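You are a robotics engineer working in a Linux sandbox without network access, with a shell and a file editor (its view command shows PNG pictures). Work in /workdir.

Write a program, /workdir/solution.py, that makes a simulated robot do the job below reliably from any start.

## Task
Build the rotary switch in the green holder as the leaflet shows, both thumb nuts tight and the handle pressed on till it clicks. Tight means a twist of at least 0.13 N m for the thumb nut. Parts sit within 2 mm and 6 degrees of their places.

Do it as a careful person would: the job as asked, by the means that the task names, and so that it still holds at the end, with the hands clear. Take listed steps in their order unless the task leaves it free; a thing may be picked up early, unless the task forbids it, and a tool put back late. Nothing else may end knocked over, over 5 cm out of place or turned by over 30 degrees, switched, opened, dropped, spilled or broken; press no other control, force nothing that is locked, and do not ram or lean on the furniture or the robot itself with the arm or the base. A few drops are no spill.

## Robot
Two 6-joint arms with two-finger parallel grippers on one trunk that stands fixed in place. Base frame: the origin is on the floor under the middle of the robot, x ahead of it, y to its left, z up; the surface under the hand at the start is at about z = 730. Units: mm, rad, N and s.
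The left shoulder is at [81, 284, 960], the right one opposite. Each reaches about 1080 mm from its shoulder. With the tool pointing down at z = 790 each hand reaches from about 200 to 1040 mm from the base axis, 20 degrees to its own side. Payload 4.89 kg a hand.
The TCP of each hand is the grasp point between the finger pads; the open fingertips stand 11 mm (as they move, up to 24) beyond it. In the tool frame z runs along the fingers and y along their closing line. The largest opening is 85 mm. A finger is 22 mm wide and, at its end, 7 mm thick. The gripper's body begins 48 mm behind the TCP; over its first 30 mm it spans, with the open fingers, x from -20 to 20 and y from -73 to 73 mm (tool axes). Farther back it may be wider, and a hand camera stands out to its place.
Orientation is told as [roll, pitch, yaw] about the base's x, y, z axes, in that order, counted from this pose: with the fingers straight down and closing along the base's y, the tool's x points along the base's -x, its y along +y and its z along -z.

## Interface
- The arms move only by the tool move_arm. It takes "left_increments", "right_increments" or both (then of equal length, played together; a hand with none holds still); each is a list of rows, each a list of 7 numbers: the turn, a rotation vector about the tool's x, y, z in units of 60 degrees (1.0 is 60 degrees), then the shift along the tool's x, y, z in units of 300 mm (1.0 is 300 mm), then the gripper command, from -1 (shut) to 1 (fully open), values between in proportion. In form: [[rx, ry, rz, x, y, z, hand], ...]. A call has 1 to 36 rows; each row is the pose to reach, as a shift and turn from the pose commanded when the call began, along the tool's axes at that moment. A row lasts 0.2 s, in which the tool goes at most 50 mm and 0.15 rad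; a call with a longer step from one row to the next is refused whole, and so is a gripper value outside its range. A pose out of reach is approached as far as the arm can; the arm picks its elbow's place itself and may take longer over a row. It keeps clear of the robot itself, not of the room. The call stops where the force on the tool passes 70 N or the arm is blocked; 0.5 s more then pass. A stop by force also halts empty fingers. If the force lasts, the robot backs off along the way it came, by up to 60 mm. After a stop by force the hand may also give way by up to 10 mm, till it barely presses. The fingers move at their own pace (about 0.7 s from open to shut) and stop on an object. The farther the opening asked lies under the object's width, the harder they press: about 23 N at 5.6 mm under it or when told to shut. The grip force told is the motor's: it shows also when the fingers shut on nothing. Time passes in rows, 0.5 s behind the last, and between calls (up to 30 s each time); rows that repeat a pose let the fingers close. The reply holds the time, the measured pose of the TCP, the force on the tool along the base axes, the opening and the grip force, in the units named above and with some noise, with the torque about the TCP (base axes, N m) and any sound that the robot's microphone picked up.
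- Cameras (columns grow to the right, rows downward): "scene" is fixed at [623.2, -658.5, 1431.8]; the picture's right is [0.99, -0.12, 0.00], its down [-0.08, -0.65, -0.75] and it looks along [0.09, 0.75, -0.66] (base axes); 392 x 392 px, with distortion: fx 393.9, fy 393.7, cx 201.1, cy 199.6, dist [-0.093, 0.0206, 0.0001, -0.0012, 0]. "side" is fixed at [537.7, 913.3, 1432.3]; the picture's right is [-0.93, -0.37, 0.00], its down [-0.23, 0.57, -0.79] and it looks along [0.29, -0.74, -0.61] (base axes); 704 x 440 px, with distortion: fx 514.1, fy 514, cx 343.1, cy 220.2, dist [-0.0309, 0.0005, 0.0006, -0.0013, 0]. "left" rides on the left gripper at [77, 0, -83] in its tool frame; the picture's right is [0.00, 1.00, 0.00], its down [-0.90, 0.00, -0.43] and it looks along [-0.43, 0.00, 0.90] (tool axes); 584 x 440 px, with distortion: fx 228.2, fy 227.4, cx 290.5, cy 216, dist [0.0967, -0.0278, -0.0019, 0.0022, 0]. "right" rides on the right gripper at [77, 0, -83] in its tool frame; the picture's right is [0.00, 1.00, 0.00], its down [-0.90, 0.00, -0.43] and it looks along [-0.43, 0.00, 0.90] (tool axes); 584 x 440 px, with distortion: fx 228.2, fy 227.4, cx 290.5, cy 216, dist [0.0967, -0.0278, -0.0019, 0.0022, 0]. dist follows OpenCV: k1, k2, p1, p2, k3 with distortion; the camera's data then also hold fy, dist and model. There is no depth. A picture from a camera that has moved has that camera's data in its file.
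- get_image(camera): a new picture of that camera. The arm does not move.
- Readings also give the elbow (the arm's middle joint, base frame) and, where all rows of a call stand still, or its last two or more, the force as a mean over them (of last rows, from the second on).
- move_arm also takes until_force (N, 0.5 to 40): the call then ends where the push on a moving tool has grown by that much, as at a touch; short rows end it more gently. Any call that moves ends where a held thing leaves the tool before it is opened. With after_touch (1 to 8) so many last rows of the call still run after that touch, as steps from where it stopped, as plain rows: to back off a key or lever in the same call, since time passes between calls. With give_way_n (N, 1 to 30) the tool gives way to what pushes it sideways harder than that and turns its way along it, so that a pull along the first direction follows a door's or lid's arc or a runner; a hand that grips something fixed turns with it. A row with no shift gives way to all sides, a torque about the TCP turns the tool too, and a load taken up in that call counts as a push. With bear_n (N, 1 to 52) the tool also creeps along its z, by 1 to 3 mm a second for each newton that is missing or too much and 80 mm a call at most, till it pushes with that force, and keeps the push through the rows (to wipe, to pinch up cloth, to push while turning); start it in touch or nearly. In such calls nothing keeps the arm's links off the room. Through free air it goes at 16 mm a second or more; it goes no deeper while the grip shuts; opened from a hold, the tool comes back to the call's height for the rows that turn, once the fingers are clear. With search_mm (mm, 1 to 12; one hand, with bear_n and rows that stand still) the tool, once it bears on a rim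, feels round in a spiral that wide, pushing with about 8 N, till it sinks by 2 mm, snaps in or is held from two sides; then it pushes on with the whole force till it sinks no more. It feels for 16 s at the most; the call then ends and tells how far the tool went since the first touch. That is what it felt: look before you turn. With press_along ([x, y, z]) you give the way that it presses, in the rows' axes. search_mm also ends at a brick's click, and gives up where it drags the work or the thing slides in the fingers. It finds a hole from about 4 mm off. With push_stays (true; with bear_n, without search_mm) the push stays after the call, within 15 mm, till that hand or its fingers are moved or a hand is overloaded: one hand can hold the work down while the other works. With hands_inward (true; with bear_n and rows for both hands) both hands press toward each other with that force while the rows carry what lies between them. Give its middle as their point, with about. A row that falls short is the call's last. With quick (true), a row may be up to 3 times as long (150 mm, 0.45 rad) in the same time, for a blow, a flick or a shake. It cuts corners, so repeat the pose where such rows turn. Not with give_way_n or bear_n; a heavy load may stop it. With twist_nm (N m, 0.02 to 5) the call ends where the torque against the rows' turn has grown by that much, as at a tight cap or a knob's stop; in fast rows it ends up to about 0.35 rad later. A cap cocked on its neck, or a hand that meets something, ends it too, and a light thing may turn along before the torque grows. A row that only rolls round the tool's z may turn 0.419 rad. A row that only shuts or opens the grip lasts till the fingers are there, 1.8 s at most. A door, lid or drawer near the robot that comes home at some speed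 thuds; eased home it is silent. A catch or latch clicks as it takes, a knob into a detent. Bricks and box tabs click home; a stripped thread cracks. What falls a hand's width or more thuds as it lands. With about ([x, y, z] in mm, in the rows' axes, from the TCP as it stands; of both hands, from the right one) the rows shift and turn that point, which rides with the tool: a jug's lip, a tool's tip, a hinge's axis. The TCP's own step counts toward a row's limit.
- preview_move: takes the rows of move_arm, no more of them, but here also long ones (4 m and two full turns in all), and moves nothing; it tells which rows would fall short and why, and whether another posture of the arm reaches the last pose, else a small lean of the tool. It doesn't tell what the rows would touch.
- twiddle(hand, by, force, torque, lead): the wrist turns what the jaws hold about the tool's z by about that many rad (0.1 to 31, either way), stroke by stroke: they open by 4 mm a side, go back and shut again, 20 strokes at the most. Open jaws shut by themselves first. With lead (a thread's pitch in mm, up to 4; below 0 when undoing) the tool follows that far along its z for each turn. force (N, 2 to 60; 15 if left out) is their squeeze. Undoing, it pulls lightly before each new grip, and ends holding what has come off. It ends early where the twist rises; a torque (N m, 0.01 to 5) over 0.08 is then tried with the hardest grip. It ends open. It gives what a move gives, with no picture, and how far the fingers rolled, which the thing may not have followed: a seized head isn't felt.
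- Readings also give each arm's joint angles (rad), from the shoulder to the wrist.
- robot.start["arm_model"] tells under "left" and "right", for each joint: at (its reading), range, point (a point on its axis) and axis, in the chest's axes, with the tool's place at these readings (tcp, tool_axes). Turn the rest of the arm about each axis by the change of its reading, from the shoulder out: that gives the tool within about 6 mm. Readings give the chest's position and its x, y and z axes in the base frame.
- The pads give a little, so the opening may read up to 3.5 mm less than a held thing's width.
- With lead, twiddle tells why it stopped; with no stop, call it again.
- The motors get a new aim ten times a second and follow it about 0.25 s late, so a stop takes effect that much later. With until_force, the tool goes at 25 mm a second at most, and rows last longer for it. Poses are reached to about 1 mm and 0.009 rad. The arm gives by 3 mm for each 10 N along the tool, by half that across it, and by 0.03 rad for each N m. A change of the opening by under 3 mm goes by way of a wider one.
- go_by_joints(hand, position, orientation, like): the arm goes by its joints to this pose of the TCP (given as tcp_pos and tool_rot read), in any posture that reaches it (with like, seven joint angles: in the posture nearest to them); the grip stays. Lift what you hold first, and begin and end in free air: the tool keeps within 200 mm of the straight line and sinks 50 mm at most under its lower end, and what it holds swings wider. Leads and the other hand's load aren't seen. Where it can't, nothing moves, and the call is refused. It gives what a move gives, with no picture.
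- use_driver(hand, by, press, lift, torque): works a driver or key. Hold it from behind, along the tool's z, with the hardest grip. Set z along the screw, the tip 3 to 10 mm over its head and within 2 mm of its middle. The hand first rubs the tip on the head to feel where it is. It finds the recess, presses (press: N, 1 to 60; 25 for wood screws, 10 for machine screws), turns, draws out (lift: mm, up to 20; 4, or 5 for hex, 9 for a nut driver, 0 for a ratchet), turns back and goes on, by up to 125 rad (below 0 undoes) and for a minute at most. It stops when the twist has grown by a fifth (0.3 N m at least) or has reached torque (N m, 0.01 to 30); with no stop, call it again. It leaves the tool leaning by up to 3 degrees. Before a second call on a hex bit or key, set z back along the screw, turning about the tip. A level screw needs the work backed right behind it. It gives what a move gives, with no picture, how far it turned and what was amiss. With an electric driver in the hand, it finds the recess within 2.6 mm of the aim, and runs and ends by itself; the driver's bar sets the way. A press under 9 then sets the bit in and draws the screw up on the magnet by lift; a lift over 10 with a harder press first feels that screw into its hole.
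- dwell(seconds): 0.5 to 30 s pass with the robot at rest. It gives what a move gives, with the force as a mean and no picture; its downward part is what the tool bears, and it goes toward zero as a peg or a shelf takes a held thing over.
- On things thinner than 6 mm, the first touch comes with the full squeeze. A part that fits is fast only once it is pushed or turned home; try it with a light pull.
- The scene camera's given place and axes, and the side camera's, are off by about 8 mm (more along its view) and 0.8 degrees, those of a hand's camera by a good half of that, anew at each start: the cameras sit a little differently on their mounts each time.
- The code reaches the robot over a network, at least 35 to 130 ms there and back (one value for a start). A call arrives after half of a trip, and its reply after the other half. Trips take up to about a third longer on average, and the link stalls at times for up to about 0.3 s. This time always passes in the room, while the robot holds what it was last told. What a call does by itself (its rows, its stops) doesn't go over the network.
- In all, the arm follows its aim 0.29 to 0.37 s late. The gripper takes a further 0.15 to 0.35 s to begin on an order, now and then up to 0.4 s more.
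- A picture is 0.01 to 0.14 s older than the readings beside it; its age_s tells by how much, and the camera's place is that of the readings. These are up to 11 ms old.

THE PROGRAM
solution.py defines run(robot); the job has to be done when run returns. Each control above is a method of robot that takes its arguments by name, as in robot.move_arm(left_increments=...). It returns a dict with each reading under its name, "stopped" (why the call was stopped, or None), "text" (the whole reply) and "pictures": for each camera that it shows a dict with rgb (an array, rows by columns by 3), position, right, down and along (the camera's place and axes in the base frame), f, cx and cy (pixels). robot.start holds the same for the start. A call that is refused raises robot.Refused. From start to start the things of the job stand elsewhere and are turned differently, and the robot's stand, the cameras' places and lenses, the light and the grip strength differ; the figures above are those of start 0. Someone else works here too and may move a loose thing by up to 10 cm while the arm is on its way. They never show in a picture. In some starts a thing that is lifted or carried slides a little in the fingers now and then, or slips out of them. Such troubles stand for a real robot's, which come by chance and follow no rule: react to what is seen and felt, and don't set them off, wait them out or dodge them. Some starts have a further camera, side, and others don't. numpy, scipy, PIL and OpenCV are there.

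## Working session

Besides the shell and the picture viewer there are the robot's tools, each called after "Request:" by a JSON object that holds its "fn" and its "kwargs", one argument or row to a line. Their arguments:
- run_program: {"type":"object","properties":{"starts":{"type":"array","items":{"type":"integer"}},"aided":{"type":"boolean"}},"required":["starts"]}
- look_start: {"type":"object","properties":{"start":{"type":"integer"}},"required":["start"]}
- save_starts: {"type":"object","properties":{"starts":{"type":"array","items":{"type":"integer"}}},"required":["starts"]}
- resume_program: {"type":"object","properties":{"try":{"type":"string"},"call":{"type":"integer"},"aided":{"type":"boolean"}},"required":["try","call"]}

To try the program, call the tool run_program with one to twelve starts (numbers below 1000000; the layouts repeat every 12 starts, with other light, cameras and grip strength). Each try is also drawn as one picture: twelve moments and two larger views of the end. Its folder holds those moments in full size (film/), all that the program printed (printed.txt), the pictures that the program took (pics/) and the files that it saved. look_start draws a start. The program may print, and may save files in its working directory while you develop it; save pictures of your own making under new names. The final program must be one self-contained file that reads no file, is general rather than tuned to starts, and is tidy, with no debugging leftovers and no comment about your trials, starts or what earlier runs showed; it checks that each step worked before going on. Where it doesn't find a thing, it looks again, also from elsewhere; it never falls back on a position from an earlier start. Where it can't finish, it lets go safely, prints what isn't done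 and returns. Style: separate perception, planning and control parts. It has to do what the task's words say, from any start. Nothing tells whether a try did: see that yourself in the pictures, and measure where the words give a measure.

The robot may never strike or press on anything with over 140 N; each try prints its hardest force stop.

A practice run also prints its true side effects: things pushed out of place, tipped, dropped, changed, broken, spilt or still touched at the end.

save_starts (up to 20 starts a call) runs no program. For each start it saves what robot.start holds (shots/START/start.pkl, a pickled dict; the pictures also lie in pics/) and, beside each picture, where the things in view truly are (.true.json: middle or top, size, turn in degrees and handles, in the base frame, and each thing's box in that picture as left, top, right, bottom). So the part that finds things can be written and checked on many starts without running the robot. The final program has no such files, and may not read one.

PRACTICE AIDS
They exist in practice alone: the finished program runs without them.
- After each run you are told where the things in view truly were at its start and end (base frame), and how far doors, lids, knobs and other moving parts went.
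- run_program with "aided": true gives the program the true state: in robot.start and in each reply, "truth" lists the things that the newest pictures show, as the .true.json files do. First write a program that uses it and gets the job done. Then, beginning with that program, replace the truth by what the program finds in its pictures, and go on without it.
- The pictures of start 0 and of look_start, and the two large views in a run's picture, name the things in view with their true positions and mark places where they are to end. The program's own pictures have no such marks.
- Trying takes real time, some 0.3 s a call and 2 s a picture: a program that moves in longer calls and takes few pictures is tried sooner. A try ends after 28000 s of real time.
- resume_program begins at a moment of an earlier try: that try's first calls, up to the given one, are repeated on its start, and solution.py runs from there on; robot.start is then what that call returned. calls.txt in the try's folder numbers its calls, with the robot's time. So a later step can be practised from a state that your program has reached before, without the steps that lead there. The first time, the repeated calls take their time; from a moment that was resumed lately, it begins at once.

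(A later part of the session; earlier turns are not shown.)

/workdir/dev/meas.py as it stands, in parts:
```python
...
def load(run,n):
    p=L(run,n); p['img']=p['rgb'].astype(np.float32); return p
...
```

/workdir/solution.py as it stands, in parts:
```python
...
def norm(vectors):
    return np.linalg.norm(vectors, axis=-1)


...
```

View /workdir/runs/033_start14014/film.png

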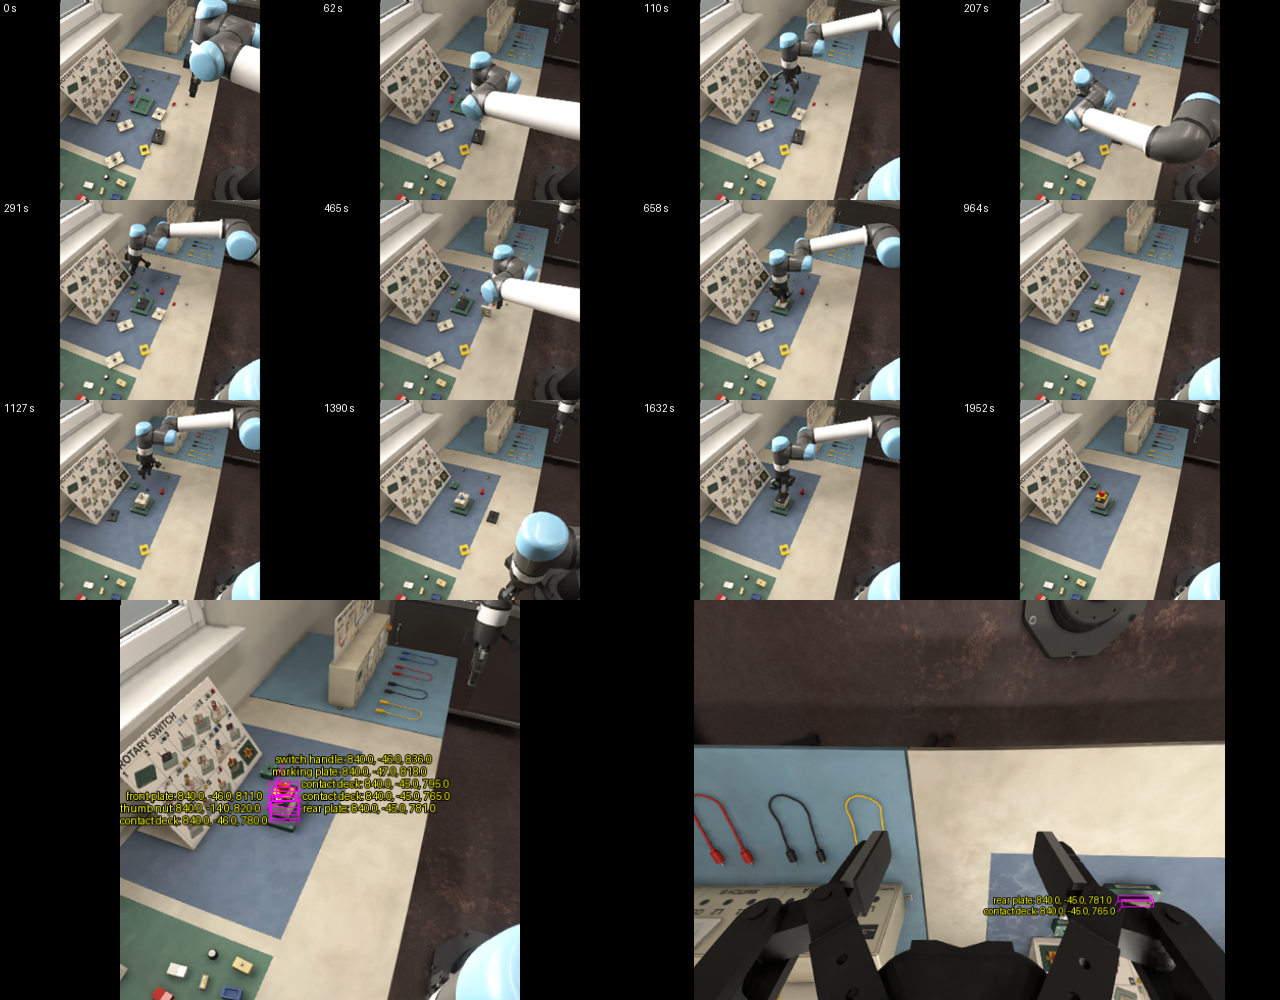

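```bash
cd /workdir; cat runs/033_start14014/pics/829_right.json | head -c 900; echo
cat > dev/t_final.py <<'EOF'
import glob,json,sys,numpy as np,cv2
H={0:(840,105),1:(790,55),2:(640,55),3:(790,155),4:(790,-45),5:(740,5),6:(640,55),7:(790,5),8:(840,5),9:(790,105),10:(840,-45),11:(790,5)}
def crop(f,P,half,size):
    j=json.load(open(f[:-4]+'.json')); im=cv2.imread(f)
    d=np.array(P,float)-np.array(j['position']); R=np.array([j['right'],j['down'],j['along']]); c=R@d
    if c[2]<20: return None,1e9
    fx=j.get('f',j.get('fx'))
    K=np.array([[fx,0,j['cx']],[0,j.get('fy',fx),j['cy']],[0,0,1]])
    uv=cv2.projectPoints(c[None],np.zeros(3),np.zeros(3),K,np.array(j.get('dist',[0]*5),float))[0].ravel()
    s=size/(2*half*fx/c[2])
    M=np.array([[s,0,size/2-s*uv[0]],[0,s,size/2-s*uv[1]]])
    return cv2.warpAffine(im,M,(size,size),flags=cv2.INTER_CUBIC),np.linalg.norm(d)
if __name__=='__main__':
    T=[]
    for d in sorted(glob.glob(f'/workdir/runs/{sys.argv[1]}_start*')):
        n=int(d.split('start')[1]); f=sorted(glob.glob(d+'/pics/*.png'),key=lambda f:int(f.split('/')[-1].split('_')[0]))[-1]
        t,_=crop(f,[*H[n%12],815],62,360); cv2.putText(t,str(n),(5,20),0,.6,(0,255,255),2); T.append(t)
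    cv2.imwrite('/workdir/tmp/final_ends.png',np.vstack([np.hstack(T[i:i+4]) for i in range(0,12,4)]))
    T=[]
    for f in sorted(glob.glob('/workdir/runs/033_start14014/pics/*.png'),key=lambda f:int(f.split('/')[-1].split('_')[0])):
        t,r=crop(f,[840,-45,788],55,190)
        if t is not None and r<215: cv2.putText(t,f.split('/')[-1][:-4],(3,14),0,.45,(0,255,255),1); T.append(t)
    print(len(T))
    T+=[np.zeros_like(T[0])]*(-len(T)%8)
    cv2.imwrite('/workdir/tmp/final_14014.png',np.vstack([np.hstack(T[i:i+8]) for i in range(0,len(T),8)]))
EOF
python dev/t_final.py 033; cmp solution.py runs/033_start14014/solution.py && echo same; grep -n "def tighten" -A62 solution.py; grep -n "no click" -B32 -A6 solution.py
```

```text
{"position": [762.3, -44.4, 962.4], "right": [0.0034, 1.0, 0.0005], "down": [0.9017, -0.0032, 0.4322], "along": [0.4322, -0.001, -0.9017], "f": 228.2, "cx": 290.5, "cy": 216.0, "fy": 227.4, "dist": [0.0967, -0.0278, -0.0019, 0.0022, 0], "model": "radial", "age_s": 0.022}
61
same
2358-                arm.roll_to(end, 0, 0.2, twist_nm=0.2)
2359-            if arm.gap < width - 2.5:
2360-                raise Trouble('the nut is no longer between the fingers')
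2361-            arm.roll_to(start, self.STROKE_GAP)
2362-        return start
2363-
2364-    def _tighten(self, start):
2365-        """Turns the nut on until it is tight and then some more, and tries it once again."""
2366-        def resists(torque):
2367-            stopped = self.arm.twiddle(NUT_SWEEP - 0.2, torque)
2368-            self.arm.roll_to(start, self.STROKE_GAP)
2369-            return stopped
2370-
2371-        for _ in range(20):
2372-            if resists(self.TIGHT):
2373-                for torque in self.SNUG:
2374-                    resists(torque)
2375-                if resists(self.TIGHT):
2376-                    return
2377-        raise Trouble('the nut does not come tight')
2378-
2379-    def _press_home(self, seat):
2380-        """Presses the handle on until it has clicked or, if it was on already, stays at its depth."""
2381-        arm = self.arm
2382-        home = seat @ arm.hold.tool
2383-        arm.load = None
2384-        for force in (8, 16, 24):
2385-            arm.feel(UP * (min(home.p[2] - arm.pose.p[2], 0) - force / 2), force)
2386-            if arm.clicked:
2387-                return
2388-        if arm.pose.p[2] > home.p[2] + self.SEATED:
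2389-            raise Trouble('the handle does not click')
2390:        print('handle: it is pressed fully down, but no click was heard')
2391-
2392-    def _recover(self):
2393-        """Gets the working hand free and empty, and the record right again."""
2394-        arm = self.arm
2395-        at_switch = distance_between(arm.pose, self.bench.holder.pose) < 55
2396-        if arm.load:
```

View /workdir/tmp/final_ends.png

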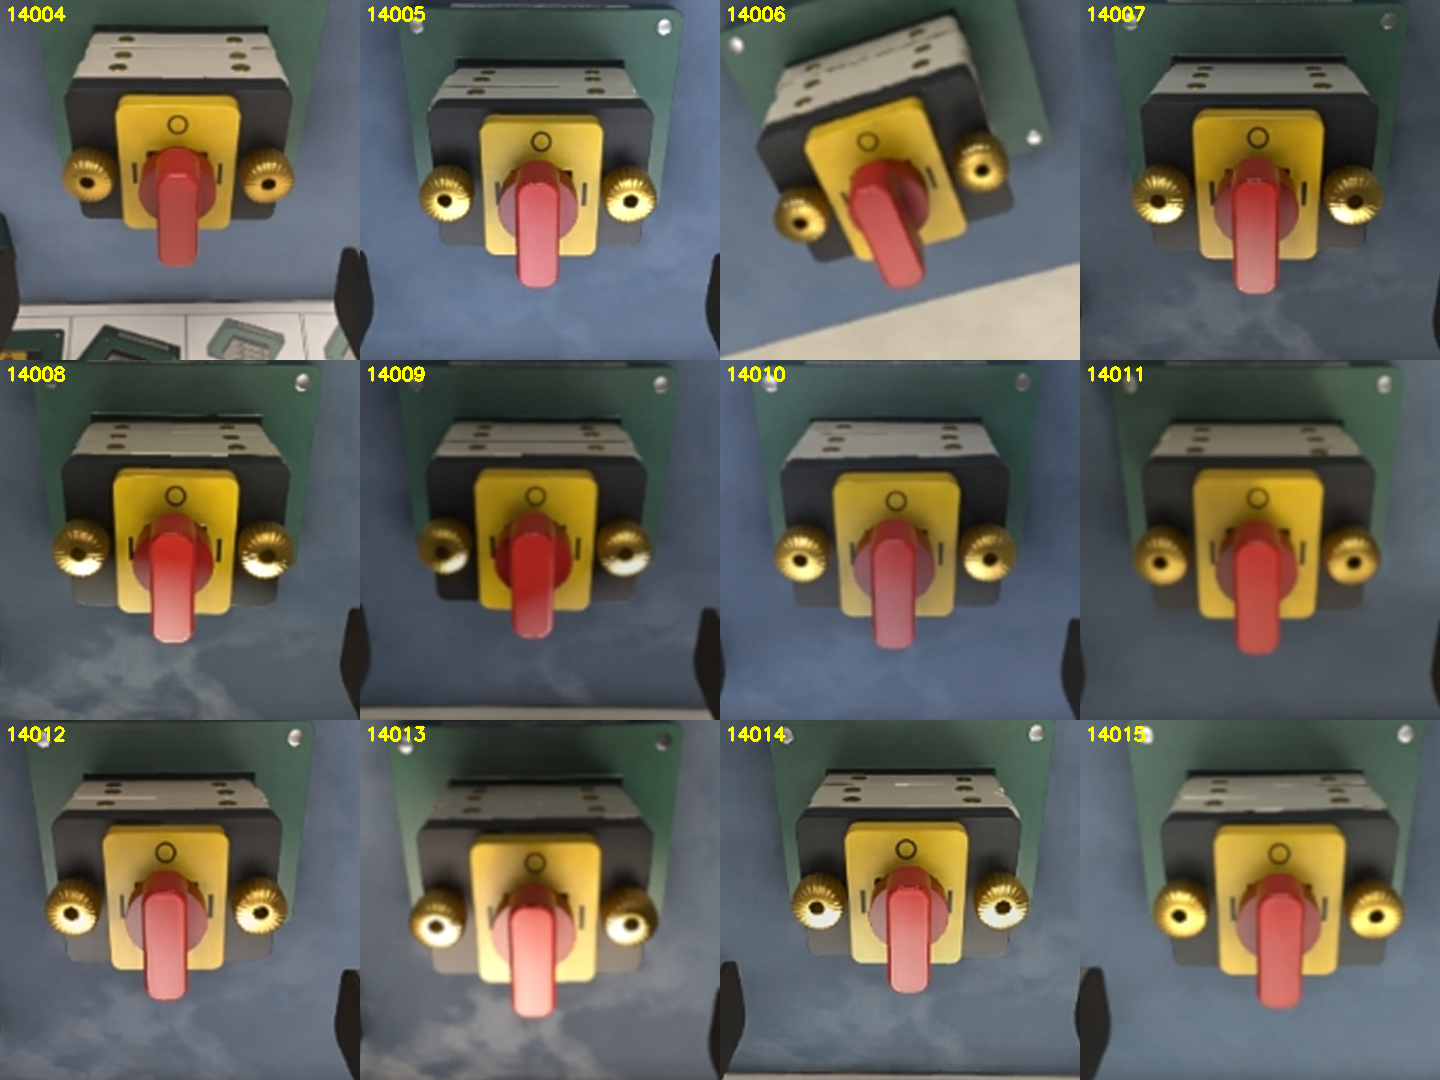

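View /workdir/tmp/final_14014.png

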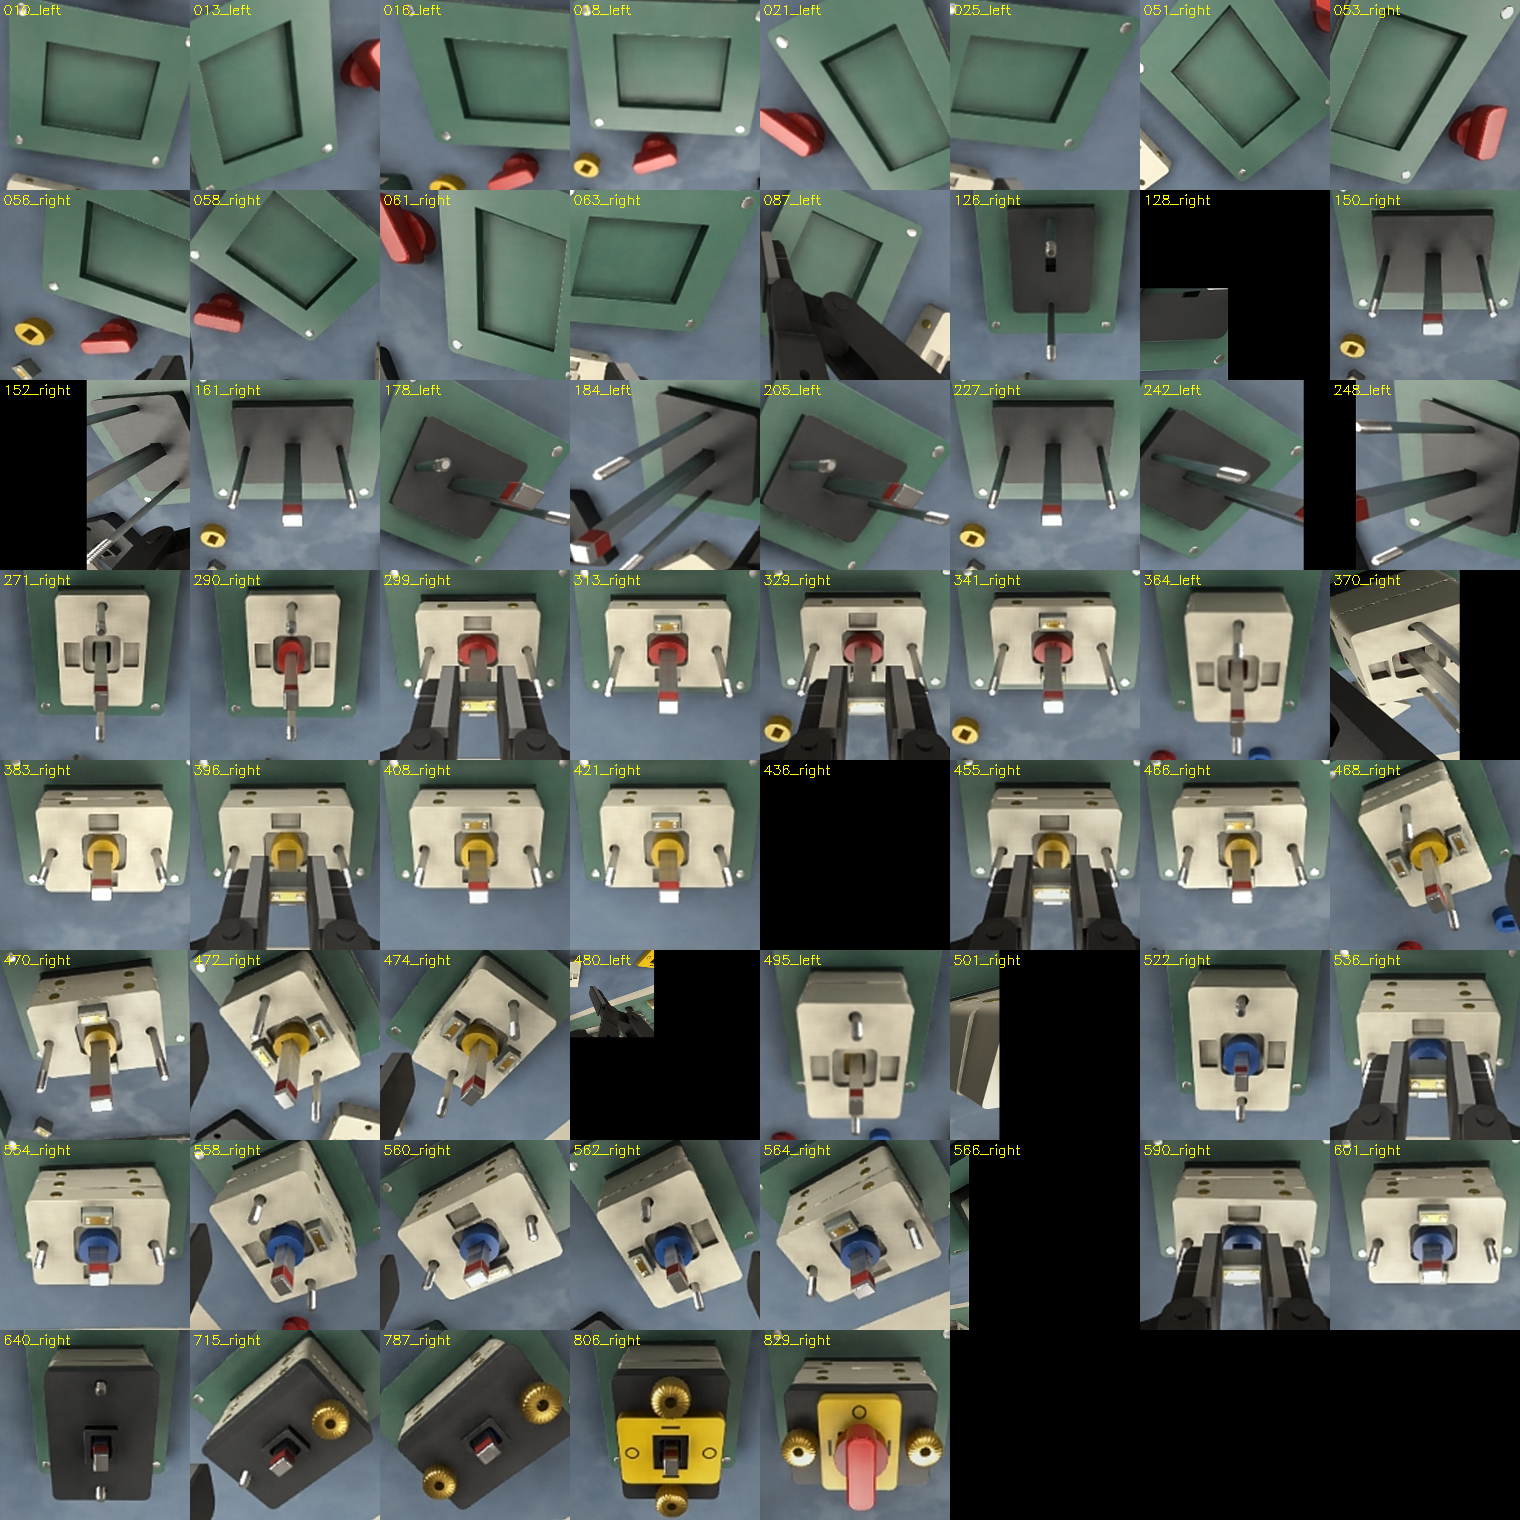

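```bash
cd /workdir; grep -n "TIGHT =\|SNUG =" solution.py; grep -n "def twiddle" -A14 solution.py; grep -c "left the fingers" runs/033_*/printed.txt; grep -l "no click\|Giving up" runs/033_*/printed.txt; grep -l "The switch is built" runs/033_*/printed.txt | wc -l
```

```text
2138:    TIGHT = 0.145           # N m that a nut has to resist with
2139:    SNUG = (0.22, 0.27)     # N m that it is given for a margin, as far as the grip holds
1836:    def twiddle(self, angle, torque):
1837-        """Gives a nut one stroke and ends open. Returns whether it resisted with the torque."""
1838-        reply = self._call(self.robot.twiddle, hand=self.side, by=angle, torque=torque, lead=NUT_PITCH)
1839-        self.aim, self.opening = self.pose, self.gap
1840-        if reply['stopped'] and 'twist' not in reply['stopped']:
1841-            raise Trouble(f'the nut could not be turned: {reply["stopped"]}')
1842-        return 'torque asked' in (reply['stopped'] or '')
1843-
1844-    def set_gap(self, gap):
1845-        """Opens or shuts the fingers and waits for them. Returns the gap that they reach."""
1846-        self.opening = gap
1847-        self._send([self.aim])
1848-        return self.gap
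1849-
1850-    def grasp(self, shape, place, width, excess):
runs/033_start14004/printed.txt:2
runs/033_start14005/printed.txt:3
runs/033_start14006/printed.txt:0
runs/033_start14007/printed.txt:0
runs/033_start14008/printed.txt:1
runs/033_start14009/printed.txt:0
runs/033_start14010/printed.txt:1
runs/033_start14011/printed.txt:0
runs/033_start14012/printed.txt:0
runs/033_start14013/printed.txt:2
runs/033_start14014/printed.txt:3
runs/033_start14015/printed.txt:0
12
```

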